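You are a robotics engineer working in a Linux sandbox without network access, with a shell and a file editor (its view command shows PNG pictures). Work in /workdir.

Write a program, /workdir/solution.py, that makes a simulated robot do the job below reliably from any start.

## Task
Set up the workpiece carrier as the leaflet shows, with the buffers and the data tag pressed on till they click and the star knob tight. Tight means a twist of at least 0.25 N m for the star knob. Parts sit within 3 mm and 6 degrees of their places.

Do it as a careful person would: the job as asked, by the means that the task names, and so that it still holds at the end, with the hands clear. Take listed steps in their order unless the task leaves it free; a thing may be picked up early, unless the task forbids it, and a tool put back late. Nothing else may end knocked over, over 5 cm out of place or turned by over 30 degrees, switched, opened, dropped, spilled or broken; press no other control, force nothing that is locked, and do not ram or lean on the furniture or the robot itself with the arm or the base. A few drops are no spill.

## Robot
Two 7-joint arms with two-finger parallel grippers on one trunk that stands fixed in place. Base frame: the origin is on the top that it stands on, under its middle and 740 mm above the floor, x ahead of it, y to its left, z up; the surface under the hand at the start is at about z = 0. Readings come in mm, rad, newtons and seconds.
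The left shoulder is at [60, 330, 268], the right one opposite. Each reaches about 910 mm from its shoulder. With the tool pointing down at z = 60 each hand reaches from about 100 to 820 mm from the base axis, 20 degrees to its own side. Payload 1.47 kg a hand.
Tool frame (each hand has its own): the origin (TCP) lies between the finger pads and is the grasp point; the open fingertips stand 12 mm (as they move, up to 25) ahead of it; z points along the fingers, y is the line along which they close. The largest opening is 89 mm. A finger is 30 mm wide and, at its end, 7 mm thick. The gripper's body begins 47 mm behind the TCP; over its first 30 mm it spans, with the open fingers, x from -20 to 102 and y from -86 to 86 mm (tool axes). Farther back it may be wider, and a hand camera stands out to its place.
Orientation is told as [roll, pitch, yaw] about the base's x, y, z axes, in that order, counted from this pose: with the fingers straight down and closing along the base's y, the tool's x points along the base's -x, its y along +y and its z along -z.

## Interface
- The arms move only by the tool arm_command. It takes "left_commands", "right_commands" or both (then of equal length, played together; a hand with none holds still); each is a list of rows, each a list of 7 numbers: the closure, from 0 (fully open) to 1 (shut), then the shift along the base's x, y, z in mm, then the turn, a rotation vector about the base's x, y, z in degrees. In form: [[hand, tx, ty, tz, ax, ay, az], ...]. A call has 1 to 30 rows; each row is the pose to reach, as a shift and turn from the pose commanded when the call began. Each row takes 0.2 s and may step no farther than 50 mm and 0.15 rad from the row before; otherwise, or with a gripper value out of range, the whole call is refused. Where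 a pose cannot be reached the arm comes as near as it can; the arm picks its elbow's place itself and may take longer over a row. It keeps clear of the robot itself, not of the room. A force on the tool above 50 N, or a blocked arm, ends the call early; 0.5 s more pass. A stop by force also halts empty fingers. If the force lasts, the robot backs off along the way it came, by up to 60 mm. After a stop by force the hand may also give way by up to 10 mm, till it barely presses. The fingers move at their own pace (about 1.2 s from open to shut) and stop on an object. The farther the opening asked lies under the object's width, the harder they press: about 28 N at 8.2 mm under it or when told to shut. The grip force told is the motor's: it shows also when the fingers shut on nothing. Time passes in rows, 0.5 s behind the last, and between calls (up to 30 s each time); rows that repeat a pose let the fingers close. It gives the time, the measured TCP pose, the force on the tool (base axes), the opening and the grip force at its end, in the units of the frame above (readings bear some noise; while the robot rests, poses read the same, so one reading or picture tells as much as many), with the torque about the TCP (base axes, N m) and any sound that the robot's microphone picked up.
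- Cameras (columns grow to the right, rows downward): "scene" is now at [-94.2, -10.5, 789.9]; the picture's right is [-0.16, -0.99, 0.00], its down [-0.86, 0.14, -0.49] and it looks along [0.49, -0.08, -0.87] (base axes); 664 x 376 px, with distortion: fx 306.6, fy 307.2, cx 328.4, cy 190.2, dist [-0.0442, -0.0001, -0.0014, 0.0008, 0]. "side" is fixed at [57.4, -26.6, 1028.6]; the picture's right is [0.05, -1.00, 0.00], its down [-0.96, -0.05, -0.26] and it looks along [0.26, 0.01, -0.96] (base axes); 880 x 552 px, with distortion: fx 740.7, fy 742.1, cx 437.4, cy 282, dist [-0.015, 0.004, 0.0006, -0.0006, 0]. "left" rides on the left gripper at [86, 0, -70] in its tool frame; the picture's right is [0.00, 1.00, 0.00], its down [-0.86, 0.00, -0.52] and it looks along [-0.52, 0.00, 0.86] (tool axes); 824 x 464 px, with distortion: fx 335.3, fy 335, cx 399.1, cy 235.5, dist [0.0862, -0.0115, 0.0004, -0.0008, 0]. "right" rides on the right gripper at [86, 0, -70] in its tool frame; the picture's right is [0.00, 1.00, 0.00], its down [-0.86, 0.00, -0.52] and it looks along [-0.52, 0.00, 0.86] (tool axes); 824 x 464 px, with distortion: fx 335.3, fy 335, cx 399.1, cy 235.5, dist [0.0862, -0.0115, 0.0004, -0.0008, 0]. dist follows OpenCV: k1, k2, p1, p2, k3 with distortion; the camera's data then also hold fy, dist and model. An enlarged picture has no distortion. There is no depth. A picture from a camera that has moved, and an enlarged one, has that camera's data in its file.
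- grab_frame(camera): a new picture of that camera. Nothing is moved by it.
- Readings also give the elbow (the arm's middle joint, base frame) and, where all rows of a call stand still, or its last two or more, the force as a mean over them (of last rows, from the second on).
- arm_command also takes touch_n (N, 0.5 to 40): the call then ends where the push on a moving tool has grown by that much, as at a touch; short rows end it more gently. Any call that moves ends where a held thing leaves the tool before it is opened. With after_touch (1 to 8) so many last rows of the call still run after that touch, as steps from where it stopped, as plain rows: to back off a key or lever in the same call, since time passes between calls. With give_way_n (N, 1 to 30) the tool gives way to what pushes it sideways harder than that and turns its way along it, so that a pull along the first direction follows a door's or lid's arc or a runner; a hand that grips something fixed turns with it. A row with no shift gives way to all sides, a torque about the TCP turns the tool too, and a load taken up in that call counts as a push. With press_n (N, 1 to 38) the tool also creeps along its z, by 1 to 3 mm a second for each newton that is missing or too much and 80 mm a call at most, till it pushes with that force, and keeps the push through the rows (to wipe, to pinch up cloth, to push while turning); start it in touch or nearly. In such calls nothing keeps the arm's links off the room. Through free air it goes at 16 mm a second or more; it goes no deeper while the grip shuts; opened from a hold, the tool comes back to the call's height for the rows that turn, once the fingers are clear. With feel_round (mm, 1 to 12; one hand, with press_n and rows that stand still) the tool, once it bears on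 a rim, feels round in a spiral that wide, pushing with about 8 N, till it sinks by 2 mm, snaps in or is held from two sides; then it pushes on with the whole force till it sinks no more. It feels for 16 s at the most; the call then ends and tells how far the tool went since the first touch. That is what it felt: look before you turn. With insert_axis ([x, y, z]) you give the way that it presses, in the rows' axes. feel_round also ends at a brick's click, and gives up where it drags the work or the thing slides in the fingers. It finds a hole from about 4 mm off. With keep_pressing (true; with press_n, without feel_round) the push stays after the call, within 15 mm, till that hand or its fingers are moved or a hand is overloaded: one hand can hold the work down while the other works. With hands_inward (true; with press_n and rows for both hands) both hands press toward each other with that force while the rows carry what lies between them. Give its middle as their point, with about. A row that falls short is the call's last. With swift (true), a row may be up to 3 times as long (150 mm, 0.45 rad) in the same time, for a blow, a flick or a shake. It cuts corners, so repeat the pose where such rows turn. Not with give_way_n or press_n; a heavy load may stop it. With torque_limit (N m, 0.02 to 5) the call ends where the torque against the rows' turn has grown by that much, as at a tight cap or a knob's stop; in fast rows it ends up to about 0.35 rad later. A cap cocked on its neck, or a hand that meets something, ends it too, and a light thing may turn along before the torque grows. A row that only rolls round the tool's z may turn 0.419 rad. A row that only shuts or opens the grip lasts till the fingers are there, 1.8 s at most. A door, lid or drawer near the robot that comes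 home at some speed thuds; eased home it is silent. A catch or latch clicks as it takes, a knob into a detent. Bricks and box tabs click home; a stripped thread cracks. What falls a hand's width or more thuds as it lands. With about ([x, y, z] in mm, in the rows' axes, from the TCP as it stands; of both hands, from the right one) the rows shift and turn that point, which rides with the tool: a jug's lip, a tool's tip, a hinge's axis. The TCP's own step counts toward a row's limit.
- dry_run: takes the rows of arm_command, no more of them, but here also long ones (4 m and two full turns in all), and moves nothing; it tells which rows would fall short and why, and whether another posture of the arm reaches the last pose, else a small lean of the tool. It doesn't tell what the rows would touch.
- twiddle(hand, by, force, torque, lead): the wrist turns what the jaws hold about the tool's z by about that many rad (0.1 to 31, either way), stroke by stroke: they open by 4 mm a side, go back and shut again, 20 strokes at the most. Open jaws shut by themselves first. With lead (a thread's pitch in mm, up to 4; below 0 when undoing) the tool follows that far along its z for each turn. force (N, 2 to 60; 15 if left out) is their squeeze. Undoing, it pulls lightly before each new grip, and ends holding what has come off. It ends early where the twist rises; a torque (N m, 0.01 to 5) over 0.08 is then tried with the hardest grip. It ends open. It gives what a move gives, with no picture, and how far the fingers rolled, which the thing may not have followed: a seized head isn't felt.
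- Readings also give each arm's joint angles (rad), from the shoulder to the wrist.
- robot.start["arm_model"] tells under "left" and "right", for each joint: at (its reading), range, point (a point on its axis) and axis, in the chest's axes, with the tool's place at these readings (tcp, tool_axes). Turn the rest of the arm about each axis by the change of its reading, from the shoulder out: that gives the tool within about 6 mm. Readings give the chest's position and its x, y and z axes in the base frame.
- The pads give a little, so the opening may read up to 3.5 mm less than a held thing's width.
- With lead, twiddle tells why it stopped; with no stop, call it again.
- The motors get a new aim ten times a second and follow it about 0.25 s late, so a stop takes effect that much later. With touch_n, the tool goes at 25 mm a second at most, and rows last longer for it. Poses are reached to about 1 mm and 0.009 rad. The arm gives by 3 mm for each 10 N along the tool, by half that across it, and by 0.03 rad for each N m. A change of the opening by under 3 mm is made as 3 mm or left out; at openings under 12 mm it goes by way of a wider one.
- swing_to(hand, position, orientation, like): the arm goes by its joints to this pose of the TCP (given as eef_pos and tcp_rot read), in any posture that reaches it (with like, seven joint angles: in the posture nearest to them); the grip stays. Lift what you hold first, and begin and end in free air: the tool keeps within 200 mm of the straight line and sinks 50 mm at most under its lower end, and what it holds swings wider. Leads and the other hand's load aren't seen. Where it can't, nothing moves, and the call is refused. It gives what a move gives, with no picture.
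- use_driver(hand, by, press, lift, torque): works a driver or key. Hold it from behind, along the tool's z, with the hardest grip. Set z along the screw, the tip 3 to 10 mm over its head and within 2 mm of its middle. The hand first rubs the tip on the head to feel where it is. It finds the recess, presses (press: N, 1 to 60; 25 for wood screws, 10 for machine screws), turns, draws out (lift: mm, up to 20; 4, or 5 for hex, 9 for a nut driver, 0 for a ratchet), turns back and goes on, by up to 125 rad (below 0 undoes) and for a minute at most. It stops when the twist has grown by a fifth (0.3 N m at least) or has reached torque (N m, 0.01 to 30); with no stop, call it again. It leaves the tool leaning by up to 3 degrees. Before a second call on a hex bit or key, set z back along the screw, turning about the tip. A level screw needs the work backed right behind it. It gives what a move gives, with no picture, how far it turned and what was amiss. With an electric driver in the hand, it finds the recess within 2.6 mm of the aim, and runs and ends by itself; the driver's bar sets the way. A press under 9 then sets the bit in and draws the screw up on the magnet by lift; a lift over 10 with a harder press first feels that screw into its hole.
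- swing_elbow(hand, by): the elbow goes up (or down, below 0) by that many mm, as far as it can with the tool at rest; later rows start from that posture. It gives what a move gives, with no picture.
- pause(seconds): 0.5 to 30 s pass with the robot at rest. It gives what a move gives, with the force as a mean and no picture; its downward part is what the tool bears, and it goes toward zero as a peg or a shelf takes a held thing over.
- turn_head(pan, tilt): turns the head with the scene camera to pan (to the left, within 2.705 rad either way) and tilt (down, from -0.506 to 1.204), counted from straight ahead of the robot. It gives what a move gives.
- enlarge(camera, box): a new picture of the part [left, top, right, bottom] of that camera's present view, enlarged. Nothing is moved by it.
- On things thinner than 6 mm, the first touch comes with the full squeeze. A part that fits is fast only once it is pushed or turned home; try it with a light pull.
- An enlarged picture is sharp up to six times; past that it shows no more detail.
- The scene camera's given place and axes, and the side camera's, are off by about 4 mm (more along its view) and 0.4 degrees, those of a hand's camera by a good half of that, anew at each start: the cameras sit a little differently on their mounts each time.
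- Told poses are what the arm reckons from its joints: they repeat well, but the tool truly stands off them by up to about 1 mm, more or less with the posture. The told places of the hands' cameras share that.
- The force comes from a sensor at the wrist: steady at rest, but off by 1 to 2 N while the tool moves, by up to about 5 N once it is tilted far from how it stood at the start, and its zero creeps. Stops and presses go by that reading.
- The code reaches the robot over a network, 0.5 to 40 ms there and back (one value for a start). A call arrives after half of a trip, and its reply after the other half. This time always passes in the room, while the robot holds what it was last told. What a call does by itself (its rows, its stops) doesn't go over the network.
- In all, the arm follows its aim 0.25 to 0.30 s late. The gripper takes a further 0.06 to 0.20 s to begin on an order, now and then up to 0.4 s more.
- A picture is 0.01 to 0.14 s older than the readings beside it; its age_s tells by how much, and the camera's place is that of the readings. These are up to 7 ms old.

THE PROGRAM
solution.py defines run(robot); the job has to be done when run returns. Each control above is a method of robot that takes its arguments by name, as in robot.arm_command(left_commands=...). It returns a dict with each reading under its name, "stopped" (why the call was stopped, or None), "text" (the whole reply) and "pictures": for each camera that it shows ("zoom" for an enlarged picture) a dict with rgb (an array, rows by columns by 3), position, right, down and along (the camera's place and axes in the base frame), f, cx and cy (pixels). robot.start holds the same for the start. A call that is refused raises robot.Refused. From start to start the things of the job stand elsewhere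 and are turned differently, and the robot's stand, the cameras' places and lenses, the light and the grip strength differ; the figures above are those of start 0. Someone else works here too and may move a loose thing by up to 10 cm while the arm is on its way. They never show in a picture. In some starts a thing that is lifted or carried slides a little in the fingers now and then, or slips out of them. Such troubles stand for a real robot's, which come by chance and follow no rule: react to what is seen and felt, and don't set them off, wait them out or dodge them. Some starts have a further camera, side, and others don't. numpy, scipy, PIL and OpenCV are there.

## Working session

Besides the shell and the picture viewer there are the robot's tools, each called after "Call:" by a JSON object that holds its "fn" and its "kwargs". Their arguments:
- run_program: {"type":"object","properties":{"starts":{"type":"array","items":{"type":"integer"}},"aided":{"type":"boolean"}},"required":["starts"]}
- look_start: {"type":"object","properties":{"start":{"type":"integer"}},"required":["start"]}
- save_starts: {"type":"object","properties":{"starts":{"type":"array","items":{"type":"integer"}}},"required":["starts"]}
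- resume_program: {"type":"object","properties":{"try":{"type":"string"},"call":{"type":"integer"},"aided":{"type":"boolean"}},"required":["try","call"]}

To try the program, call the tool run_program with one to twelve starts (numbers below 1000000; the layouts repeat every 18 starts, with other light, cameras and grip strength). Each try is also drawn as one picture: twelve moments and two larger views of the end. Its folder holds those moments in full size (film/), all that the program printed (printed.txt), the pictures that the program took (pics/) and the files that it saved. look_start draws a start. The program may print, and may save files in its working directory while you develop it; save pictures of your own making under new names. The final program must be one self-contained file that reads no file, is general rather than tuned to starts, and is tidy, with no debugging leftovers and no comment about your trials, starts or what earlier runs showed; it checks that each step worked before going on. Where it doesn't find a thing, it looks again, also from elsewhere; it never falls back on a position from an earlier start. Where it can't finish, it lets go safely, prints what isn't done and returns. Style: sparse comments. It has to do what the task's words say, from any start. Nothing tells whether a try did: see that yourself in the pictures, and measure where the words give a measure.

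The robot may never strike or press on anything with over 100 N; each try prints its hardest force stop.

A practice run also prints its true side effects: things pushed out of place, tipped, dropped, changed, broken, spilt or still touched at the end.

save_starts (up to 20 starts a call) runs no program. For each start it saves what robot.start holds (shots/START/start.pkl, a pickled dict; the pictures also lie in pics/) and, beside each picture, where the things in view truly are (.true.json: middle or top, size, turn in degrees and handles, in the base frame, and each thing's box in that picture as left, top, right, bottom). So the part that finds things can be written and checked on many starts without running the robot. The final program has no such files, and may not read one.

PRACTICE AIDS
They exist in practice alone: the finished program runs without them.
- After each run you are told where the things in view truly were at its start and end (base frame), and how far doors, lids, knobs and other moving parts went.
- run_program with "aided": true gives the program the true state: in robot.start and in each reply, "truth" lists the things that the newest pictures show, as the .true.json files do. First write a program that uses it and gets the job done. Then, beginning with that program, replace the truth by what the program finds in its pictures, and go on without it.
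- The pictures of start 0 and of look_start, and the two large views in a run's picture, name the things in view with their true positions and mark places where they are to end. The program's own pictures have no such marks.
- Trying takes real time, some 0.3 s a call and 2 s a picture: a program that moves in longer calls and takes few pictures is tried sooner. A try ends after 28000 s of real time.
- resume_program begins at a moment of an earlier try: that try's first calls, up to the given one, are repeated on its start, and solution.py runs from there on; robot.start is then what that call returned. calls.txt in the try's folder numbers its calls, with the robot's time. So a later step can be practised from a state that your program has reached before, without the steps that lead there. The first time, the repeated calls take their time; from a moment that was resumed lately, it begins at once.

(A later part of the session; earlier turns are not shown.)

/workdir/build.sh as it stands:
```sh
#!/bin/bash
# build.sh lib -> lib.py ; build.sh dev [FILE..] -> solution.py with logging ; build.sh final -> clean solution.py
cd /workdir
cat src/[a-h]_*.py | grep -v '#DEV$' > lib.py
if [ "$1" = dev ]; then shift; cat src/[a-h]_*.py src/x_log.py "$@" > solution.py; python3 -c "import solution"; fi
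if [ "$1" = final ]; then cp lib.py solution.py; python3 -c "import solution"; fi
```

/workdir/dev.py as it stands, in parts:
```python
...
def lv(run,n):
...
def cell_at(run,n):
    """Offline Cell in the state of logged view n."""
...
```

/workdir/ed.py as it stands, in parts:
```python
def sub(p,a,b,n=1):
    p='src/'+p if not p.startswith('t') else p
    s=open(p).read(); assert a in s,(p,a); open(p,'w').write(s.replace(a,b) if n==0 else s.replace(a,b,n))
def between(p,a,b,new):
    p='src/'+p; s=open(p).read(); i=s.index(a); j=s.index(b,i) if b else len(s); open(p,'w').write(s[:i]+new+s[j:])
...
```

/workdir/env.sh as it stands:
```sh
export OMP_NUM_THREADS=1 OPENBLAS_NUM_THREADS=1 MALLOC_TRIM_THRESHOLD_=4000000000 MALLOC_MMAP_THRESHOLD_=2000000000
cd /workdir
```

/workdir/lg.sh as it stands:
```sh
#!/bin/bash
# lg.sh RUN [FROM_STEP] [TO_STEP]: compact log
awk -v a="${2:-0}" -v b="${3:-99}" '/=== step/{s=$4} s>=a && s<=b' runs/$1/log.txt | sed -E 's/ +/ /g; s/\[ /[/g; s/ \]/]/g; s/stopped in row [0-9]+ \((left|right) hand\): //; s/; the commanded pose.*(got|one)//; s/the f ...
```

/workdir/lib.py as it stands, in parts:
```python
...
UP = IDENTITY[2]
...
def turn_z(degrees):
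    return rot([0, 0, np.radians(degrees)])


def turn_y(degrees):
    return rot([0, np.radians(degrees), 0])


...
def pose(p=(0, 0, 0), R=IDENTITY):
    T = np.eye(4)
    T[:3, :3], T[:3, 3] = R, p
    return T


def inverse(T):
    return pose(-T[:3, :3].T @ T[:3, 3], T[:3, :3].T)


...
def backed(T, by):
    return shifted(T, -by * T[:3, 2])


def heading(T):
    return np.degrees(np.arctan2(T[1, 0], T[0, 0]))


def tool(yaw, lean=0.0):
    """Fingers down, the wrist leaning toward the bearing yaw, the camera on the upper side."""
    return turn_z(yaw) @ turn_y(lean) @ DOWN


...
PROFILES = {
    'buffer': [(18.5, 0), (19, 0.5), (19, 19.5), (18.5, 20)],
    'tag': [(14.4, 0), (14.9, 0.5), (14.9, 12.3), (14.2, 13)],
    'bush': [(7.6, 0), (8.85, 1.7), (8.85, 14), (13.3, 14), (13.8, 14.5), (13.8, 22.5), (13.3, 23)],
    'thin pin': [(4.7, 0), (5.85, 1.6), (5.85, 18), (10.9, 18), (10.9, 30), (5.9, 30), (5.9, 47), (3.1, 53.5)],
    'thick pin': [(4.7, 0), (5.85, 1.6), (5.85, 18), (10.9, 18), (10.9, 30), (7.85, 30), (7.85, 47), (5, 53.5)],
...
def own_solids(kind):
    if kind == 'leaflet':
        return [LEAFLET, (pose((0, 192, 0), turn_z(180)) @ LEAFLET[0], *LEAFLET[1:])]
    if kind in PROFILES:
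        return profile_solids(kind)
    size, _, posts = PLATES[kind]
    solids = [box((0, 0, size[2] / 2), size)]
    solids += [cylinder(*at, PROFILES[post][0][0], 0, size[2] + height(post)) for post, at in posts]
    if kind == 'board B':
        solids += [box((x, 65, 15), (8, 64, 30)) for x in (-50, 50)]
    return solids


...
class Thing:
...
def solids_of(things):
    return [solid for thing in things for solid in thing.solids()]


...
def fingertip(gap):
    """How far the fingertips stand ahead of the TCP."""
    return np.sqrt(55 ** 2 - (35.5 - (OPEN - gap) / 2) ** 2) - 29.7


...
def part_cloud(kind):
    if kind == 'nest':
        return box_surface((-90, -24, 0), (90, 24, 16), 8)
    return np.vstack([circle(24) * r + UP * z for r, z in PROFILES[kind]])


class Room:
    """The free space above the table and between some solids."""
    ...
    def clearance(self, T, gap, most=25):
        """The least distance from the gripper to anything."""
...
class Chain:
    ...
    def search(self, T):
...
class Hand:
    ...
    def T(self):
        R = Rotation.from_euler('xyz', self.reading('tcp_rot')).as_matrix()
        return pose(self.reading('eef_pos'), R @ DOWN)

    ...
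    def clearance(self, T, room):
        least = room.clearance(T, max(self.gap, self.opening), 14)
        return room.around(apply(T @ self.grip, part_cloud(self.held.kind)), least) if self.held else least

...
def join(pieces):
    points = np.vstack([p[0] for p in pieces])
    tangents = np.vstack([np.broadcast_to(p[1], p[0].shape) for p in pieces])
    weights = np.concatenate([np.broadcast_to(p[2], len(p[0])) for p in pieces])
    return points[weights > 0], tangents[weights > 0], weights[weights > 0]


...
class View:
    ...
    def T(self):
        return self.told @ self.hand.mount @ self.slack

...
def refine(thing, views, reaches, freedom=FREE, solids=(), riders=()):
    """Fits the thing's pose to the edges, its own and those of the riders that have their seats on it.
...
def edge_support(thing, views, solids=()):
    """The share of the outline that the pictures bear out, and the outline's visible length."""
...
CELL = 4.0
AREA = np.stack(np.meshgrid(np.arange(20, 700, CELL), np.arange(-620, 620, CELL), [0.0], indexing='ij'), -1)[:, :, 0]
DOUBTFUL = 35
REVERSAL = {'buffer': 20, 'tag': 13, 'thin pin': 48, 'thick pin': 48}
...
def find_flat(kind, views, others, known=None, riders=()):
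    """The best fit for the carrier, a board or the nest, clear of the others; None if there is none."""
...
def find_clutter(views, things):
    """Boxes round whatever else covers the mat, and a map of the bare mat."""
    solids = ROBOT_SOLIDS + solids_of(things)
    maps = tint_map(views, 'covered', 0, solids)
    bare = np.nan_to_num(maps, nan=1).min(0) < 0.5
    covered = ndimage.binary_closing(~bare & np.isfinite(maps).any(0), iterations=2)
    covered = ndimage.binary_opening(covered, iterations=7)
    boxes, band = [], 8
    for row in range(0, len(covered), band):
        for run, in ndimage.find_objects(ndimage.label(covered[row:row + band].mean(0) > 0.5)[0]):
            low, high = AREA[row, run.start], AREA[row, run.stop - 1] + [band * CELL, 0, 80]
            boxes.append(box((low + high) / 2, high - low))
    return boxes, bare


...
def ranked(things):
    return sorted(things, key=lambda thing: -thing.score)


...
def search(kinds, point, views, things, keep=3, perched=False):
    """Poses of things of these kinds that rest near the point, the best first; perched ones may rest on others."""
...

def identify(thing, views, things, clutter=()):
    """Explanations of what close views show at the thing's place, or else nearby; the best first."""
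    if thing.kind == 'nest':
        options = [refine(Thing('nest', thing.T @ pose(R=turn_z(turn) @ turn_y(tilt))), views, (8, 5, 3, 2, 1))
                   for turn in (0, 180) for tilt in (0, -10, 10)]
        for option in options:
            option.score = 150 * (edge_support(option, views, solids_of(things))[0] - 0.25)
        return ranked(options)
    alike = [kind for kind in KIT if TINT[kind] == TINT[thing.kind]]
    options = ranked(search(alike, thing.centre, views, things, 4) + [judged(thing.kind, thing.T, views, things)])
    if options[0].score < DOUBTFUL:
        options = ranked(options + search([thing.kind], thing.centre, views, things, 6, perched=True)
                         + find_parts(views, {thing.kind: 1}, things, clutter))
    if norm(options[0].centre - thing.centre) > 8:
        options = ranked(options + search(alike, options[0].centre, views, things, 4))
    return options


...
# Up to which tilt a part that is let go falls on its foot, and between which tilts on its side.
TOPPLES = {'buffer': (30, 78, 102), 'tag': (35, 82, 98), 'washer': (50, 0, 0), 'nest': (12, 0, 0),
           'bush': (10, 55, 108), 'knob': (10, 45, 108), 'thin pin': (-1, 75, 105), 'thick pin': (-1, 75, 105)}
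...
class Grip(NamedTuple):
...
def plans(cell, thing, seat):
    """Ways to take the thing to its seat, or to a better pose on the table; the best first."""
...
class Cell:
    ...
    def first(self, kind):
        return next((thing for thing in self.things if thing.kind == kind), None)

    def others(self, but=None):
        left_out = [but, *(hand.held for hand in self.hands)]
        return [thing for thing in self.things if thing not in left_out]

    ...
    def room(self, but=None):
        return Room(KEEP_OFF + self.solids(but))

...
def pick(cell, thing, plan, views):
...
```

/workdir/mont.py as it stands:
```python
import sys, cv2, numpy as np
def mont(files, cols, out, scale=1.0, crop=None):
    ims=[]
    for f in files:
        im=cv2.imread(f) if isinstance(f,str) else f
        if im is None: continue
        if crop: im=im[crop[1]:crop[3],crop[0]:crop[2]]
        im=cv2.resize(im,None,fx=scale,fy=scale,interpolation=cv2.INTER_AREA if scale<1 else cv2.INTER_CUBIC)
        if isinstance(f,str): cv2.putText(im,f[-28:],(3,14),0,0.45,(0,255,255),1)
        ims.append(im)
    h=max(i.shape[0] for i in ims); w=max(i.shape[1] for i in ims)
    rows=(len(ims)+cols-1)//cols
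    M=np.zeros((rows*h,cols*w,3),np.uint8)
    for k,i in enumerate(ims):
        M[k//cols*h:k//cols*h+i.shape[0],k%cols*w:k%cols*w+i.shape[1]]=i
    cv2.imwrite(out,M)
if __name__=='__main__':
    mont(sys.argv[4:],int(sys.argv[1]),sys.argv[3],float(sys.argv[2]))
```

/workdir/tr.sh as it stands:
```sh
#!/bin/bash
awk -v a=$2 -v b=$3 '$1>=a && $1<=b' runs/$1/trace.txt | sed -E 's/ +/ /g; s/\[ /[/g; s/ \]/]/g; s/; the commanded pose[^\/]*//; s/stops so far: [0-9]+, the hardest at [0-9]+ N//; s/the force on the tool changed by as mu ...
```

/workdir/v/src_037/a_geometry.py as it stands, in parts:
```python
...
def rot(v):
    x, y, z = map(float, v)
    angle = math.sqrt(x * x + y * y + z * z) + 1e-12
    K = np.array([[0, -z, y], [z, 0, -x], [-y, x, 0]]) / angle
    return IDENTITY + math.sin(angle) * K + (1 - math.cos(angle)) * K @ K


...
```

View /workdir/v/m1.png

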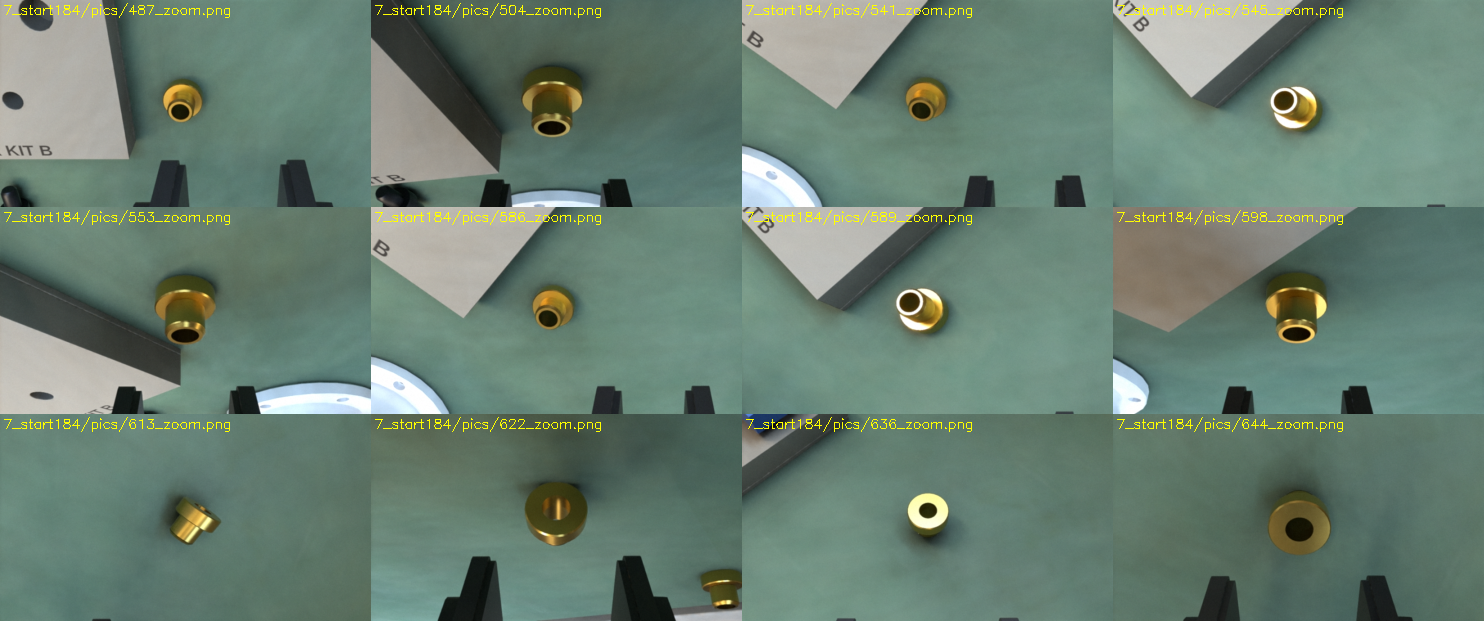

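```bash
cd /workdir && . ./env.sh && cat > t33.py <<'E'
import glob,re,numpy as np
def vec(s): return np.array([float(x) for x in s.split()])
for d in sorted(glob.glob('runs/0*_start*')):
    n=int(d[5:8])
    if n<17 or n==36: continue
    try: L=open(d+'/log.txt').read().split('\n'); Tr=open(d+'/trace.txt').read().split('\n')
    except: continue
    kind=None; plan=None
    for i,l in enumerate(L):
        m=re.search(r'=== step \d+ (.*)',l)
        if m: kind=m[1]
        if ' plan ' in l: plan=re.sub(' +',' ',l)
        if 'TROUBLE' in l and ('left the tool' in l or 'come along' in l or 'slipped' in l):
            t=float(l.split()[0])
            tr=[x for x in Tr if x.strip() and abs(float(x.split()[0])-t)<0.06]
            p=vec(re.search(r'\} \[([^\]]*)\]',tr[-1])[1]) if tr else None
            th=next((x for x in L[i:] if ' things ' in x),None)
            c=[(np.hypot(*(np.array(eval(m[0]))[:2]-p[:2])),m) for m in re.findall(r'(?:; )'+kind+r' (-?\d+,-?\d+,-?\d+) t(\d+)',th or '')]
            print(d[5:],kind,p.round(), ' '.join(plan.split()[4:9]), 'along' in l and 'LIFT' or '', [(round(a),b) for a,b in sorted(c)[:1]])
E
python3 t33.py; grep -h "set down" runs/0{29,30,33,35}_*/log.txt | wc -l; python3 - <<'E'
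import glob,re,numpy as np,collections
c=collections.Counter()
for f in glob.glob('/workdir/runs/03[035]_*/log.txt'):
    for l in open(f):
        if ' plan ' in l and 'final' not in l:
            v=re.findall(r'\[([^\]]*)\]',l)[1].split()
            c[(int(f.split('start')[1].split('/')[0])%18, round(float(v[0])/30)*30, round(float(v[1])/30)*30)]+=1
print(sorted(c))
E
```

```text
017_start42 bush [ 438. -450.  105.] b 0 w 27.6 10  [(75, ('450,-525,12', '2'))]
017_start42 bush [ 431. -432.  141.] b 0 w 27.6 10  [(47, ('455,-472,9', '179'))]
017_start42 washer [251. 219.  70.] b 0 w 31.4 10 LIFT [(3, ('249,221,15', '3'))]
017_start53 bush [ 324. -223.  105.] b -10 w 27.6 10  [(75, ('310,-296,40', '170'))]
017_start62 buffer [420. 164. 104.] b 0 w 38 10  [(87, ('403,249,22', '1'))]
017_start67 thick pin [ 434. -472.  139.] b -40 w 15.7 10  [(68, ('492,-436,10', '91'))]
021_start60 bush [ 440. -546.   61.] b 160 w 17.7 10  [(72, ('479,-486,13', '87'))]
021_start60 thin pin [ 193. -209.  105.] b -90 w 21.8 10  [(85, ('132,-269,10', '88'))]
021_start80 knob [195.  57. 105.] b 150 w 18.4 10  [(33, ('162,53,14', '178'))]
021_start85 thin pin [ 463. -550.   53.] b -30 w 11.8 10 LIFT [(24, ('470,-527,11', '87'))]
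023_start101 buffer [359.  87. 105.] b 0 w 38 10  [(90, ('392,171,25', '13'))]
023_start101 tag [ 366. -347.  104.] b 0 w 29.8 10  [(90, ('396,-431,6', '6'))]
023_start105 bush [ 503. -518.   63.] b 90 w 27.6 10  [(7, ('499,-524,44', '90'))]
023_start90 thick pin [ 252. -154.   43.] b 90 w 11.7 5 LIFT [(34, ('268,-124,12', '90'))]
023_start93 bush [ 296. -351.  105.] b 40 w 27.6 10  [(71, ('241,-306,34', '1'))]
029_start110 bush [ 310. -408.   71.] b 0 w 27.6 10 LIFT [(11, ('318,-400,13', '1'))]
029_start110 thin pin [ 205. -312.   92.] b -20 w 11.8 10  [(22, ('202,-290,10', '84'))]
029_start110 thin pin [ 438. -547.   57.] b -30 w 11.8 10  [(21, ('431,-527,9', '91'))]
029_start119 buffer [210. 115. 104.] b -10 w 38 10  [(28, ('227,138,23', '2'))]
029_start120 thick pin [ 367. -451.  106.] b 80 w 21.8 10  [(116, ('410,-559,9', '91'))]
030_start126 buffer [403. 166. 104.] b 0 w 38 10  [(45, ('393,210,22', '0'))]
030_start132 buffer [394.  76. 104.] b 0 w 38 10  [(39, ('388,114,22', '1'))]
030_start132 buffer [311. 204.  86.] b 0 w 38 10  [(1, ('311,203,22', '0'))]
030_start132 bush [ 304. -297.  105.] b -10 w 27.6 10  [(60, ('311,-356,35', '174'))]
030_start132 bush [366. -37.  71.] b 0 w 27.6 10  [(5, ('368,-41,31', '53'))]
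030_start142 bush [ 386. -228.  106.] b 0 w 27.6 10  [(9, ('377,-229,35', '0'))]
030_start142 bush [ 445. -245.  104.] b 50 w 27.6 10  [(97, ('522,-186,13', '89'))]
033_start149 thin pin [313. 128. 133.] b -20 w 11.8 10  [(11, ('311,117,48', '1'))]
033_start152 knob [216. 356. 105.] b 150 w 18.4 10  [(182, ('121,511,12', '172'))]
033_start157 knob [259. 100. 121.] b 0 w 38.5 10  [(92, ('169,117,12', '179'))]
035_start154 buffer [374. 148. 105.] b -20 w 38 10  [(63, ('314,130,19', '89'))]
035_start154 bush [ 429. -403.   66.] b 0 w 27.6 10 LIFT [(2, ('428,-401,13', '1'))]
035_start159 buffer [434. 193. 104.] b -20 w 38 10  [(21, ('454,200,22', '0'))]
035_start159 bush [ 509. -374.  105.] b 60 w 27.6 10  [(4, ('512,-371,12', '70'))]
035_start159 bush [ 526. -369.   56.] b 50 w 27.6 10 LIFT [(17, ('511,-378,6', '68'))]
035_start167 buffer [282. 285. 106.] b -10 w 38 10  [(45, ('307,323,22', '0'))]
035_start167 tag [188.  67. 106.] b -20 w 29.8 10  [(4, ('192,69,30', '23'))]
035_start167 knob [226. 174. 114.] b 0 w 38.5 10  [(48, ('181,191,14', '179'))]
035_start173 tag [ 396. -531.  104.] b 150 w 29.8 10  [(73, ('426,-465,2', '177'))]
035_start173 tag [ 352. -519.   61.] b 150 w 29.8 10  [(27, ('347,-546,7', '6'))]
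038_start184 buffer [394. 139. 140.] b 0 w 38 10  [(34, ('360,144,15', '20'))]
110
[(0, 510, -510), (1, 450, -570), (3, 390, -540), (4, 330, -540), (4, 360, -540), (4, 450, -540), (4, 450, -510), (4, 480, -510), (5, 390, -540), (5, 390, -420), (5, 390, -390), (6, 450, -540), (8, 180, -120), (8, 210, 480), (8, 240, 450), (8, 480, -540), (8, 510, -510), (9, 480, -510), (10, 120, 150), (10, 420, -420), (11, 300, -540), (11, 330, -540), (11, 360, -540), (11, 450, -540), (11, 450, -510), (12, 390, -540), (13, 390, -60), (13, 450, -540), (13, 450, -510), (13, 480, -510), (14, 390, -390), (15, 450, 60), (15, 480, -570), (16, 390, -540)]
```

```bash
cd /workdir && . ./env.sh && cat ed.py | head -30; cat dev.py; for r in 035_start145 035_start161; do t=$(grep "=== step 9" runs/$r/log.txt | awk '{print $1}'); W=170 ./tr.sh $r $t $(python3 -c "print($t+45)") | tail -9; done
```

```text
def sub(p,a,b,n=1):
    p='src/'+p if not p.startswith('t') else p
    s=open(p).read(); assert a in s,(p,a); open(p,'w').write(s.replace(a,b) if n==0 else s.replace(a,b,n))
def between(p,a,b,new):
    p='src/'+p; s=open(p).read(); i=s.index(a); j=s.index(b,i) if b else len(s); open(p,'w').write(s[:i]+new+s[j:])
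A,B,C,D,E,F,G,H='a_geometry.py b_things.py c_motion.py d_vision.py e_finding.py f_planning.py g_cell.py h_job.py'.split()
import json,glob,sys,os,pickle,time
from lib import *
import lib
from mont import mont
np.set_printoptions(precision=2,suppress=True,linewidth=200)
NAMES={'carrier plate':'carrier','buffer board':'board A','pin board':'board B','nest plate':'nest','leaflet':'leaflet','corner buffer':'buffer','data tag':'tag','brass bush':'bush','thin locating pin':'thin pin','thick locating pin':'thick pin','thick washer':'washer','star knob':'knob'}
DIRS=sorted(glob.glob('runs/00[678]_*'))
class H:
    def __init__(s,n): s.name=n; s.mount=np.eye(4); s.side=1 if n=='left' else -1; s.balance=np.ones(3)
def load(d):
    D=json.load(open(d+'/data.json')); hands={n:H(n) for n in ('left','right')}; views=[]
    for e in D['log']:
        p=dict(e['cam']); p['rgb']=cv2.imread(d+'/d%02d.png'%e['n'])[...,::-1]
        v=View(p,hands[e['hand']],np.array(e['T']),e['gap']); v.tag=e['tag']; v.n=e['n']; views.append(v)
    truth=[]
    for t in D['truth']:
        k=NAMES[t['name']]
        if any(x.kind==k and norm(x.c-t['centre'])<4 for x in truth): continue
        T=pose(np.array(t['centre'])-UP*t['size'][2]/2,turn_z(t['yaw']))
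        if k not in PROFILES and k!='nest': T[2,3]=0
        if k=='leaflet': T=T@pose([0,-96.5,0])
        th=Thing(k,T); th.t=t; th.c=np.array(t['centre']); truth.append(th)
    return hands,views,truth
def draw(view,things,up=1,crop=None,solids=()):
    im=cv2.resize(view.rgb.astype(np.uint8)[...,::-1],None,fx=up,fy=up,interpolation=cv2.INTER_CUBIC)
    for t in things:
        pts=outline(t.kind,apply(inverse(t.T),view.eye),1.5)[0]
        pts=apply(t.T,pts); pts=pts[view.sees(pts,solids)]
        for u in (view.project(pts)+0.5)*up-0.5: cv2.circle(im,tuple(np.round(u*16).astype(int)),12,(255,0,255),-1,cv2.LINE_AA,4)
    if crop is not None:
        X,r=crop; u=view.project(X)*up; h=int(r*view.scale(X)*up)
        im=cv2.getRectSubPix(im,(2*h,2*h),tuple(map(float,u)))
    return im
def loadcal(d):
    hands,views,truth=load(d); c=pickle.load(open(d+'/cal.pkl','rb'))
    for n,h in hands.items(): h.mount=c['mount'][n]
    for v in views: v.slack=c['slack'].get(v.n,np.eye(4))
    for t in truth:
        if t.kind in c['plates']: t.T=c['plates'][t.kind]
    return hands,views,truth
def full(d):
    hands,views,truth=loadcal(d); P=pickle.load(open(d+'/parts.pkl','rb'))
    for i,T in P.items(): truth[i].T=T
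    for h in hands.values(): h.mat=np.mean([mat_colour(v) for v in views[:4] if v.hand is h],0)
    flats=[t for t in truth if t.kind not in PROFILES]; parts=[t for t in truth if t.kind in PROFILES]
    return hands,views,flats,parts
def lv(run,n):
    s=pickle.load(open('runs/%s/v%03d.pkl'%(run,n),'rb')); h=H(s['hand']); hs=s['hands'][s['hand']=='right']; h.mount=hs['mount']; h.mat=hs['mat']
    p=dict(position=s['told'][:3,3],right=s['told'][:3,0],down=s['told'][:3,1],along=s['told'][:3,2],f=s['f'],cx=s['middle'][0],cy=s['middle'][1],rgb=cv2.imdecode(s['png'],1))
    v=View(p,h,s['T'],s['gap']); v.n=n; v.things=[]
    for k,T,sc,seat in s['things']:
        t=Thing(k,T,sc); t.seat=seat; v.things.append(t)
    v.held=None if hs['held'] is None else v.things[hs['held']]; v.grip=hs['grip']; v.s=s
    v.first=lambda kind:next(t for t in v.things if t.kind==kind)
    return v
class Dry:
    class Refused(Exception): pass
    def dry_run(s,**k): return {'text':'ok'}
    def swing_elbow(s,**k): raise s.Refused('dry')
def cell_at(run,n):
    """Offline Cell in the state of logged view n."""
    s=pickle.load(open('runs/%s/v%03d.pkl'%(run,n),'rb')); z=pickle.load(open(sorted(glob.glob('runs/%s/state*.pkl'%run))[-1],'rb'))
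    r=Dry(); r.start=z['start']; c=Cell(r); c.reply=s['reply']; c.clutter=s['clutter']; c.bare=z['bare']
    for k,T,sc,seat in s['things']:
        t=Thing(k,T,sc); t.seat=seat; c.things.append(t)
    for h,d in zip(c.hands,s['hands']):
        h.mount,h.mat,h.opening,h.grip=d['mount'],d['mat'],d['opening'],d['grip']; h.held=None if d['held'] is None else c.things[d['held']]
    return c
def put(hand,T,gap=None):
    r=hand.cell.reply=dict(hand.cell.reply); r[hand.name+'_eef_pos']=T[:3,3]; r[hand.name+'_tcp_rot']=Rotation.from_matrix(T[:3,:3]@DOWN).as_euler('xyz')
    q=hand.chain.solve(T)
    if q is not None: r[hand.name+'_joint angles']=q
    if gap is not None: r[hand.name+'_finger_gap']=gap; hand.opening=gap
 584.7 r 1 {'touch_n': 15} [329.2 -96.4 106.4] F [0.4 -0.1 -2.] gap 47.9 q [2.9 0.3 -2.2 2.6 0.4 0.7 -2.8] 
 585.5 r 1 {} [328.1 -95.3 106.9] F [0.3 0. -1.6] gap 47.9 q [2.9 0.3 -2.1 2.6 0.4 0.7 -2.8] 
 591.5 r 26 {'touch_n': 6} [328.6 -95.6 67.6] F [0.5 0. -1.5] gap 47.9 q [2.7 0.2 -2. 2.6 0.2 0.6 -2.7] stopped in row 26 (right hand): TOUCH
 593.0 r 1 {} [328.4 -95.6 67.4] F [0.3 0.1 0.] gap 53.6 q [2.7 0.2 -2. 2.6 0.2 0.6 -2.7] 
 594.3 r 3 {} [328.1 -94.9 122.7] F [0.2 0. -0.1] gap 53.6 q [2.9 0.4 -2.2 2.6 0.4 0.8 -2.8] 
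 595.8 swing_e r 0 {'by': 14.656575192980881} [328.2 -95.1 122.5] F [0.3 0.1 0.] gap 53.6 q [2.9 0.4 -2.2 2.6 0.4 0.8 -2.8] 
 600.6 r 21 {} [306.8 -377.2 285.8] F [0.4 0.1 0.] gap 53.6 q [2.1 1. -2.6 2.5 0.5 1.6 -1.2] 
 602.6 r 7 {} [300.4 -469.3 340.] F [0. 0.1 0.] gap 53.6 q [1.6 0.9 -2.6 2.3 0.4 1.7 -0.6] 
 604.0 swing_e r 0 {'by': 46.32607923161737} [300.6 -469.6 339.8] F [0.2 -0.1 -0.1] gap 53.6 q [2.3 0.7 -3. 2.3 0.1 1.5 -0.2] 
 544.2 r 1 {'touch_n': 15} [282.8 14. 105.6] F [1. -0.1 -0.9] gap 47.9 q [0.5 -0. 0.5 2.4 0. 0.7 -0.5] 
 545.0 r 1 {} [284.2 14.6 105.2] F [1.1 -0.3 -1.1] gap 47.9 q [0.5 0. 0.5 2.4 -0. 0.7 -0.5] 
 551.2 r 26 {'touch_n': 6} [283.8 14.3 65.9] F [1.1 -0.3 -0.8] gap 47.9 q [0.5 0.1 0.5 2.5 -0.1 0.6 -0.5] stopped in row 26 (right hand): TOUCH
 552.1 r 1 {} [283.9 14.4 66.1] F [1.1 0.1 0.7] gap 53.7 q [0.5 0.1 0.5 2.5 -0.1 0.6 -0.5] 
 553.3 r 3 {} [283.3 14. 120.7] F [0.8 0.2 0.3] gap 53.7 q [0.5 -0. 0.5 2.4 0. 0.8 -0.6] 
 557.7 r 16 {} [300.1 -470.6 340.5] F [1.2 0. 0.5] gap 53.7 q [-0.3 -0.7 -0.1 2.3 -0.1 1.5 0.1] 
 559.6 l 5 {} [352.1 403.2 179.5] F [0.3 0.3 0.6] gap 69.7 q [0. -0.6 -0.3 2.7 -0.2 1. -0.1] 
 561.6 l 6 {} [376.9 266.7 180.2] F [0.4 0.4 0.7] gap 69.7 q [0.4 -0.5 -0.2 2.6 -0.1 1. -0.5] 
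 565.3 l 2 {} [351.5 292.3 122.2] F [0.3 0.4 0.6] gap 41.5 q [0.3 -0.5 -0.2 2.8 -0.1 0.8 -0.5] 
```

```bash
cd /workdir && . ./env.sh && for r in 144 146 156 161; do echo == $r; W=190 ./lg.sh 036_start$r 9 9 | grep -E "inspect|TROUBLE|plan|shove" | head -9; grep -o "nest [-0-9,]* t[0-9]* s[0-9]*" runs/036_start$r/log.txt | tr '\n' ';' | cut -c1-300; done; cat v/x_nestdrop.py
```

```text
== 144
 549.4 inspect nest [435.36 -286.13 38.51] [67, 68] [('nest', 2, 89), ('nest', 2, 89), ('nest', 2, 89), ('nest', 2, 66)] [434.75 -288.09 38.38]
 549.4 plan right 1.94 b 0 w 48 10 final [-0. -0. -1.] [362. -44. 66.] [0. 0. -1.]
 567.7 TROUBLE test drop
 631.4 inspect nest [375.41 -81.7 48.34] [74, 75] [('nest', 1, 83), ('nest', 1, 83), ('nest', 1, 83), ('nest', 1, 65)] [375.11 -81.64 48.34]
 631.4 TROUBLE the nest cannot be grasped
 693.1 inspect nest [374.88 -81.29 48.69] [80, 81] [('nest', 1, 91), ('nest', 1, 91), ('nest', 1, 91), ('nest', 1, 71)] [375.25 -82.1 48.93]
 693.1 TROUBLE the nest cannot be grasped
 760.8 inspect nest [375.21 -82.24 48.44] [86, 87] [('nest', 1, 94), ('nest', 1, 94), ('nest', 1, 94), ('nest', 1, 73)] [375.43 -81.69 49.2]
 760.8 TROUBLE the nest cannot be grasped
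nest 435,-286,38 t0 s88;nest 375,-81,48 t0 s93;nest 374,-81,48 t0 s89;nest 375,-82,48 t0 s93;nest 375,-82,48 t0 s93;nest 375,-81,48 t0 s89;
== 146
 513.2 inspect nest [384.17 -285.47 38.19] [64, 65] [('nest', 1, 91), ('nest', 1, 91), ('nest', 1, 91), ('nest', 0, 67)] [384.38 -285.95 38.06]
 513.2 plan right 2.12 b 0 w 48 10 final [-0. -0. -1.] [340. -19. 66.] [0. 0. -1.]
 531.5 TROUBLE test drop
 595.7 inspect nest [342.57 -36.62 32.] [71, 72] [('nest', 13, -11), ('nest', 12, -12), ('nest', 9, -14), ('nest', 7, -15)] [343.77 -37.85 33.8]
 595.7 TROUBLE the nest is not where it was seen
 668.1 inspect nest [338.89 -52.51 37.94] [77, 78] [('nest', 39, 89), ('nest', 39, 89), ('nest', 39, 89), ('nest', 39, 63)] [337.88 -56.05 41.69]
 668.1 TROUBLE the nest cannot be grasped
 732.2 inspect nest [337.41 -55.48 41.26] [83, 84] [('nest', 39, 91), ('nest', 39, 70), ('nest', 34, 19), ('nest', 32, 14)] [337.71 -55.88 41.56]
 732.2 TROUBLE the nest cannot be grasped
nest 384,-285,38 t0 s72;nest 342,-36,32 t0 s0;nest 338,-52,37 t0 s42;nest 337,-55,41 t38 s88;nest 337,-55,41 t38 s88;nest 337,-55,41 t38 s87;
== 156
 573.1 inspect nest [350.36 -236.33 38.19] [67, 68] [('nest', 1, 93), ('nest', 1, 93), ('nest', 1, 93), ('nest', 0, 65)] [350.79 -236.57 38.16]
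 573.1 plan right 2.41 b 0 w 48 10 final [0. 0. -1.] [292. 23. 66.] [0. 0. -1.]
 590.9 TROUBLE test drop
 662.2 inspect nest [315.47 -36.01 38.46] [74, 75] [('nest', 28, 96), ('nest', 28, 96), ('nest', 28, 96), ('nest', 28, 67)] [315.3 -35.96 38.06]
 662.2 TROUBLE the nest cannot be grasped
 733.4 inspect nest [315.19 -35.68 37.51] [80, 81] [('nest', 28, 98), ('nest', 28, 98), ('nest', 28, 98), ('nest', 28, 69)] [315.42 -35.78 38.34]
 733.4 TROUBLE the nest cannot be grasped
 800.5 inspect nest [315.31 -35.93 38.34] [86, 87] [('nest', 28, 99), ('nest', 28, 99), ('nest', 28, 99), ('nest', 28, 70)] [315.27 -36.09 38.39]
 800.5 TROUBLE the nest cannot be grasped
nest 350,-236,38 t0 s74;nest 315,-36,38 t0 s40;nest 315,-35,37 t27 s89;nest 315,-35,38 t27 s90;nest 315,-35,38 t27 s90;nest 315,-35,37 t27 s89;
== 161
 551.8 inspect nest [385.19 -234.87 38.19] [66, 67] [('nest', 0, 96), ('nest', 0, 96), ('nest', 0, 96), ('nest', 0, 70)] [385.06 -235.18 37.91]
 551.8 plan right 1.63 b 0 w 48 10 final [-0. 0. -1.] [282. 15. 66.] [0. 0. -1.]
 568.8 TROUBLE test drop
 640.4 inspect nest [289.74 -2.85 32.] [73, 74] [('nest', 8, -11), ('nest', 8, -12), ('nest', 10, -12), ('nest', 10, -15)] [287.97 -3.69 26.9]
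 640.4 TROUBLE the nest is not where it was seen
 707.0 inspect nest [316.93 -4.12 40.92] [79, 80] [('nest', 2, 8), ('nest', 0, 4), ('nest', 6, -3), ('nest', 15, -4)] [317.47 -4.82 40.24]
 707.0 TROUBLE the nest is not where it was seen
 778.4 inspect nest [314.65 -4.08 38.46] [85, 86] [('nest', 36, 88), ('nest', 36, 88), ('nest', 36, 83), ('nest', 34, 44)] [317.63 -4.56 40.1]
 778.4 TROUBLE the nest cannot be grasped
nest 385,-234,38 t0 s88;nest 289,-2,31 t0 s0;nest 316,-4,40 t0 s38;nest 314,-4,38 t0 s47;nest 318,-3,40 t36 s88;nest 318,-3,39 t36 s87;

STEPS = STEPS[:10]
PATIENCE = 5
_carry, _dropped = carry, []
def carry(hand, goal, then):
    if hand.held.kind == 'nest' and not _dropped:
        _dropped.append(1)
        path = hand.route(goal, then)
        share = 0.4 + 0.6 * (hand.cell.robot.start['left_eef_pos'][0] * 0.731 % 1)
        k = min(range(len(path)), key=lambda k: abs(norm(path[k][:2, 3] - goal[:2, 3]) - (1 - share) * norm(path[0][:2, 3] - goal[:2, 3])))
        hand.follow(path[:k + 1])
        log('DROP', round(share, 2), hand.T[:3, 3], goal[:3, 3])
        hand.command([[1 - 70 / OPEN, 0, 0, 0, 0, 0, 0]])
        hand.set_opening(39)
        raise Trouble('test drop')
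    return _carry(hand, goal, then)
```

```bash
cd /workdir && . ./env.sh && cat > e.py <<'E'
from ed import *
sub(F,"""    if kind in PROFILES:
        # End to end""","""    if kind == 'nest':
        # Off the middle, for a plate that lies beside the pins.
        result += [grip._replace(T=pose([along, 0, 0]) @ grip.T, cost=grip.cost + 3 + abs(along) / 20)
                   for grip in result for along in (-80, -65, -45, -25, 25, 45, 65, 80)]
    else:
        # End to end""")
sub(E,"np.arange(-620, 620, CELL), [0.0], indexing='ij'), -1)[:, :, 0]\n","np.arange(-800, 800, CELL), [0.0], indexing='ij'), -1)[:, :, 0]\nINNER = np.abs(AREA[..., 1]) < 620\n")
sub(E,'''"""Boxes round whatever else covers the mat, and a map of the bare mat."""''','''"""Boxes round whatever else covers the mat, flat ones beside the table, and a map of the bare inner mat."""''')
sub(E,"~bare & np.isfinite(maps).any(0), iterations=2)","~bare & (np.isfinite(maps).any(0) | ~INNER), iterations=2)")
sub(E,"AREA[row, run.stop - 1] + [band * CELL, 0, 80]","AREA[row, run.stop - 1] + [band * CELL, 0, 80 * INNER[row, run].any()]")
sub(E,"    return boxes, bare\n","    return boxes, bare & INNER\n")
E
python3 e.py; cp lib.py v/lib_037.py; ./build.sh lib; cat > t34.py <<'E'
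from dev import *
for run,n in (('036_start144',81),('036_start146',84),('036_start156',81),('036_start161',86)):
    c=cell_at(run,n); b=c.bare; c.bare=np.pad(b,((0,0),(45,45)))
    views=[lv(run,n-1),lv(run,n)]; t=c.first('nest'); others=c.others(but=t)
    best=identify(t,views,others)[0]; t.T=best.T
    home=c.first('carrier').T@pose([0,0,41]); off=inverse(home)@t.T
    print(run,round(best.score),off[:3,3],off[:3,2],round(heading(off)))
    t0=time.time()
    for p in itertools.islice(plans(c,t,home),3):
        print('  ',p.hand.name,round(p.cost,1),p.grip.lean,p.grip.T[:3,3],p.opening,p.station is None,p.pick[:3,2],round(time.time()-t0,1))
    print('  ',round(time.time()-t0,1))
E
timeout 500 python3 t34.py
```

```text
036_start144 91 [ 1.89 40.94 -0.07] [-0.    0.02  1.  ] 9
   right 6.7 0 [25.   0.  27.2] 53 True [-0.01  0.02 -1.  ] 1.1
   right 6.8 0 [25.   0.  28.7] 53 True [-0.01  0.02 -1.  ] 1.2
   right 6.9 0 [25.   0.  29.8] 53 True [-0.01  0.02 -1.  ] 1.2
   1.2
036_start146 91 [-10.66  40.98  -5.68] [-0.01 -0.63  0.78] 0
   0.6
036_start156 98 [58.08 22.76 -9.75] [0.15 0.44 0.89] -18
   right 9.1 0 [65.   0.  25.2] 58 True [-0.44  0.16 -0.89] 0.6
   right 8.6 0 [65.   0.  25.2] 58 True [-0.44  0.16 -0.89] 0.6
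   right 9.1 0 [65.   0.  27.2] 58 True [-0.44  0.16 -0.89] 0.7
   0.7
036_start161 88 [19.83 40.18 -7.35] [-0.02 -0.59  0.81] -2
   0.6
```

```bash
cd /workdir && . ./env.sh && cat > t35.py <<'E'
from dev import *
for run,n in (('036_start146',84),('036_start161',86)):
    c=cell_at(run,n)
    views=[lv(run,n-1),lv(run,n)]; t=c.first('nest'); others=c.others(but=t)
    best=identify(t,views,others)[0]; t.T=best.T; room=c.room(but=t); res=[]
    for along,yaw,lean,depth in itertools.product(range(-85,86,5),(0,180),range(-50,51,10),(-4,-2,0,2)):
        T=t.T@pose(UP*8+[along,0,0]-tool(yaw,lean)@[0,0,fingertip(48)-depth],tool(yaw,lean))
        cl=min(room.clearance(backed(T,b),53,5) for b in (0,12,25,40,55))
        if cl>0: res.append((round(cl,1),along,yaw,lean,depth))
    print(run,len(res),sorted(res)[::-1][:25])
E
timeout 500 python3 t35.py; python3 mont.py 2 0.8 v/m1.png runs/036_start146/o08[34]_inspect_nest.jpg
```

```text
036_start146 12 [(np.float64(1.8), 80, 180, 10, -4), (np.float64(1.8), 80, 0, -10, -4), (np.float64(0.3), 85, 180, 10, -4), (np.float64(0.3), 85, 0, -10, -4), (np.float64(0.3), 80, 180, 0, -4), (np.float64(0.3), 80, 0, 0, -4), (np.float64(0.3), -60, 180, -10, -4), (np.float64(0.3), -60, 0, 10, -4), (np.float64(0.2), 85, 180, 0, -4), (np.float64(0.2), 85, 0, 0, -4), (np.float64(0.2), 80, 180, 10, -2), (np.float64(0.2), 80, 0, -10, -2)]
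036_start161 78 [(np.float64(3.7), 85, 180, -10, -4), (np.float64(3.7), 85, 0, 10, -4), (np.float64(2.9), 80, 180, -20, -4), (np.float64(2.9), 80, 0, 20, -4), (np.float64(2.4), 75, 180, -20, -4), (np.float64(2.4), 75, 0, 20, -4), (np.float64(2.3), 80, 180, -10, -4), (np.float64(2.3), 80, 0, 10, -4), (np.float64(2.3), 75, 180, -10, -4), (np.float64(2.3), 75, 0, 10, -4), (np.float64(2.3), 55, 180, 0, -4), (np.float64(2.3), 55, 0, 0, -4), (np.float64(2.3), 50, 180, 0, -4), (np.float64(2.3), 50, 0, 0, -4), (np.float64(2.2), 85, 180, 0, -4), (np.float64(2.2), 85, 180, -10, -2), (np.float64(2.2), 85, 0, 10, -2), (np.float64(2.2), 85, 0, 0, -4), (np.float64(2.2), 80, 180, 0, -4), (np.float64(2.2), 80, 0, 0, -4), (np.float64(2.2), 75, 180, 0, -4), (np.float64(2.2), 75, 0, 0, -4), (np.float64(2.2), 70, 180, 0, -4), (np.float64(2.2), 70, 0, 0, -4), (np.float64(2.2), 65, 180, 0, -4)]
```

View /workdir/v/m1.png

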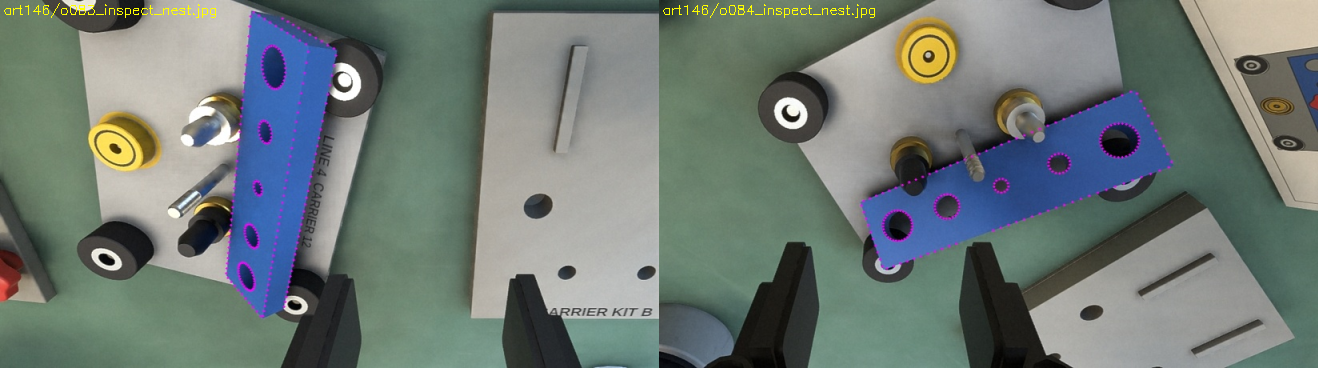

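```bash
cd /workdir && . ./env.sh && grep -n "def turn_\|def tool\|def rot" -A3 src/a_geometry.py | head -40; cat > e.py <<'E'
from ed import *
sub(F,"""        # Off the middle, for a plate that lies beside the pins.
""","""        # Edge to edge and off the middle, for a plate that lies beside the pins.
        for yaw, roll, depth in itertools.product((0, 180), (-0.32, 0.32), (4, 7)):
            R = rot([roll, 0, 0]) @ tool(yaw)
            result.append(Grip(pose(UP * 8 - R @ [0, 0, fingertip(50.6) - depth], R), 90, 50.6, 2 + 4 / depth))
""")
sub(F,"'nest': (12, 0, 0)","'nest': (25, 0, 0)")
E
python3 e.py; ./build.sh lib; timeout 500 python3 t34.py; grep -n "def refine" -A32 src/d_vision.py
```

```text
49:def rot(v):
50-    x, y, z = map(float, v)
51-    angle = math.sqrt(x * x + y * y + z * z) + 1e-12
52-    K = np.array([[0, -z, y], [z, 0, -x], [-y, x, 0]]) / angle
--
56:def rotvec(R):
57-    return Rotation.from_matrix(R).as_rotvec()
58-
59-
60:def turn_z(degrees):
61-    return rot([0, 0, np.radians(degrees)])
62-
63-
64:def turn_y(degrees):
65-    return rot([0, np.radians(degrees), 0])
66-
67-
68:def turn_onto(a, b):
69-    """The shortest rotation that takes direction a to direction b."""
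70-    axis = np.cross(unit(a), unit(b))
71-    if norm(axis) < 1e-9:
--
102:def tool(yaw, lean=0.0):
103-    """Fingers down, the wrist leaning toward the bearing yaw, the camera on the upper side."""
104-    return turn_z(yaw) @ turn_y(lean) @ DOWN
105-
036_start144 91 [ 1.89 40.94 -0.07] [-0.    0.02  1.  ] 9
   right 6.7 0 [25.   0.  27.2] 53 True [-0.01  0.02 -1.  ] 1.3
   right 6.8 0 [25.   0.  28.7] 53 True [-0.01  0.02 -1.  ] 1.4
   right 6.9 0 [25.   0.  29.8] 53 True [-0.01  0.02 -1.  ] 1.5
   1.5
036_start146 91 [-10.66  40.98  -5.68] [-0.01 -0.63  0.78] 0
   right 19.2 90 [-65.     4.97  23.01] 60.6 False [-0.12 -0.33 -0.94] 12.1
   right 19.3 90 [-65.     4.97  23.01] 60.6 False [-0.12 -0.33 -0.94] 12.1
   right 19.4 90 [-65.     5.92  25.86] 60.6 False [-0.12 -0.33 -0.94] 12.1
   12.1
036_start156 98 [58.08 22.76 -9.75] [0.15 0.44 0.89] -18
   right 9.1 0 [65.   0.  25.2] 58 True [-0.44  0.16 -0.89] 0.6
   right 8.6 0 [65.   0.  25.2] 58 True [-0.44  0.16 -0.89] 0.6
   right 9.1 0 [65.   0.  27.2] 58 True [-0.44  0.16 -0.89] 0.6
   0.6
036_start161 88 [19.83 40.18 -7.35] [-0.02 -0.59  0.81] -2
   right 19.8 90 [65.    4.97 23.01] 60.6 False [ 0.31 -0.02 -0.95] 14.7
   right 20.2 90 [65.    5.92 25.86] 60.6 False [ 0.31 -0.02 -0.95] 14.7
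   right 20.7 90 [80.    4.97 23.01] 60.6 False [ 0.31 -0.02 -0.95] 14.7
   14.7
289:def refine(thing, views, reaches, freedom=FREE, solids=(), riders=()):
290-    """Fits the thing's pose to the edges, its own and those of the riders that have their seats on it.
291-
292-    freedom tells how far it may be off, along and about its own axes.
293-    """
294-    middle = pose(UP * height(thing.kind) / 2 * (thing.kind in PROFILES))
295-    stiffness, moved = 1 / np.array(freedom) ** 2, np.zeros(6)
296-    for reach in reaches:
297-        rows, group = [], [thing] + [Thing(rider.kind, thing.T @ rider.seat) for rider in riders]
298-        for view, member in itertools.product(views, group):
299-            found = measure(view, member, reach, [*solids, *solids_of(other for other in group if other is not member)])
300-            if found:
301-                points, normals, offsets, weights, strengths = found
302-                tolerance = max(0.3 * reach, 0.6 / view.scale(thing.centre))
303-                rows.append(np.c_[twist_rows(points, normals, thing.T @ middle) / tolerance,
304-                                  offsets / tolerance, weights * strengths * (1 if member is thing else 0.4)])
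305-        if not rows:
306-            break
307-        rows = np.vstack(rows)
308-        twist = solve_robustly(rows[:, :6], rows[:, 6], rows[:, 7], 1, stiffness, -moved)
309-        thing.T = twisted(thing.T @ middle, twist) @ inverse(middle)
310-        moved += twist
311-    return thing
312-
313-
314-def edge_support(thing, views, solids=()):
315-    """The share of the outline that the pictures bear out, and the outline's visible length."""
316-    hits = total = 0.0
317-    for view in views:
318-        tolerance = max(0.5, 0.9 / view.scale(thing.centre))
319-        found = measure(view, thing, 2 * tolerance, solids)
320-        if found:
321-            offsets, weights, strengths = found[2:]
```

```bash
cd /workdir && . ./env.sh && cat > e.py <<'E'
from ed import *
between(E,"def identify(","    alike = [kind",'''def nest_fits(poses, views, things):
    options = [refine(Thing('nest', T @ pose(R=turn_z(turn))), views, (8, 5, 3, 2, 1))
               for T in poses for turn in (0, 180)]
    for option in options:
        option.score = 150 * (edge_support(option, views, solids_of(things))[0] - 0.25)
    return ranked(options)


def identify(thing, views, things, clutter=()):
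    """Explanations of what close views show at the thing's place, or else nearby; the best first."""
    if thing.kind == 'nest':
        options = nest_fits([thing.T @ pose(R=turn_y(tilt)) for tilt in (0, -10, 10)], views, things)
        if options[0].score < 55:
            place = (find_flat('nest', views, things) or thing).T
            rolled = [pose([*place[:2, 3], level], place[:3, :3] @ rot([roll, 0, 0]))
                      for level in (15, 35) for roll in (-0.55, 0, 0.55)]
            options = ranked(options + nest_fits(rolled, views, things))
        return options
''')
E
python3 e.py; ./build.sh lib; cat > t36.py <<'E'
from dev import *
for run,n in (('036_start146',72),('036_start161',74),('036_start161',80),('036_start146',78),('036_start156',75)):
    c=cell_at(run,n)
    views=[lv(run,n-1),lv(run,n)]; t=c.first('nest'); others=c.others(but=t); t0=time.time()
    f=find_flat('nest',views,others); print('flat',f and (f.centre,f.score,heading(f.T)),round(time.time()-t0,1))
    o=identify(t,views,others)
    print(run,n,t.centre,[(round(b.score),round(b.tilt)) for b in o[:5]],o[0].centre,heading(o[0].T),round(time.time()-t0,1))
E
timeout 500 python3 t36.py
```

```text
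flat (array([337.72, -56.06,  42.39]), np.float64(0.26662455579113337), np.float64(161.10941159333962)) 3.1
036_start146 72 [342.57 -36.62  32.  ] [(94, 39), (92, 38), (69, 39), (26, 28), (4, 12)] [337.76 -55.94  42.16] 160.48153957004115 6.9
flat (array([318.06,  -5.42,  39.19]), np.float64(0.2724631564667907), np.float64(86.0539583139276)) 3.1
036_start161 74 [289.74  -2.85  32.  ] [(96, 36), (96, 36), (71, 36), (42, 37), (8, 14)] [317.63  -4.57  40.15] -93.96498760978733 6.4
flat (array([317.72,  -2.85,  24.41]), np.float64(0.28543645917425103), np.float64(86.05941155183821)) 2.7
036_start161 80 [316.93  -4.12  40.92] [(92, 36), (92, 36), (68, 36), (68, 36), (8, 2)] [317.57  -4.47  40.01] -93.99034184040919 6.5
flat (array([336.88, -59.82,  33.95]), np.float64(0.26535059187751037), np.float64(-18.972824803091797)) 2.9
036_start146 78 [338.89 -52.51  37.94] [(89, 39), (89, 39), (89, 39), (63, 39), (36, 32)] [337.88 -56.05  41.69] 160.50429325782252 3.1
flat (array([314.54, -35.82,  37.82]), np.float64(0.35258822222737213), np.float64(70.31233600375279)) 2.7
036_start156 75 [315.47 -36.01  38.46] [(96, 28), (96, 28), (96, 28), (67, 28), (67, 28)] [315.3  -35.96  38.06] -109.76934320753992 2.9
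```

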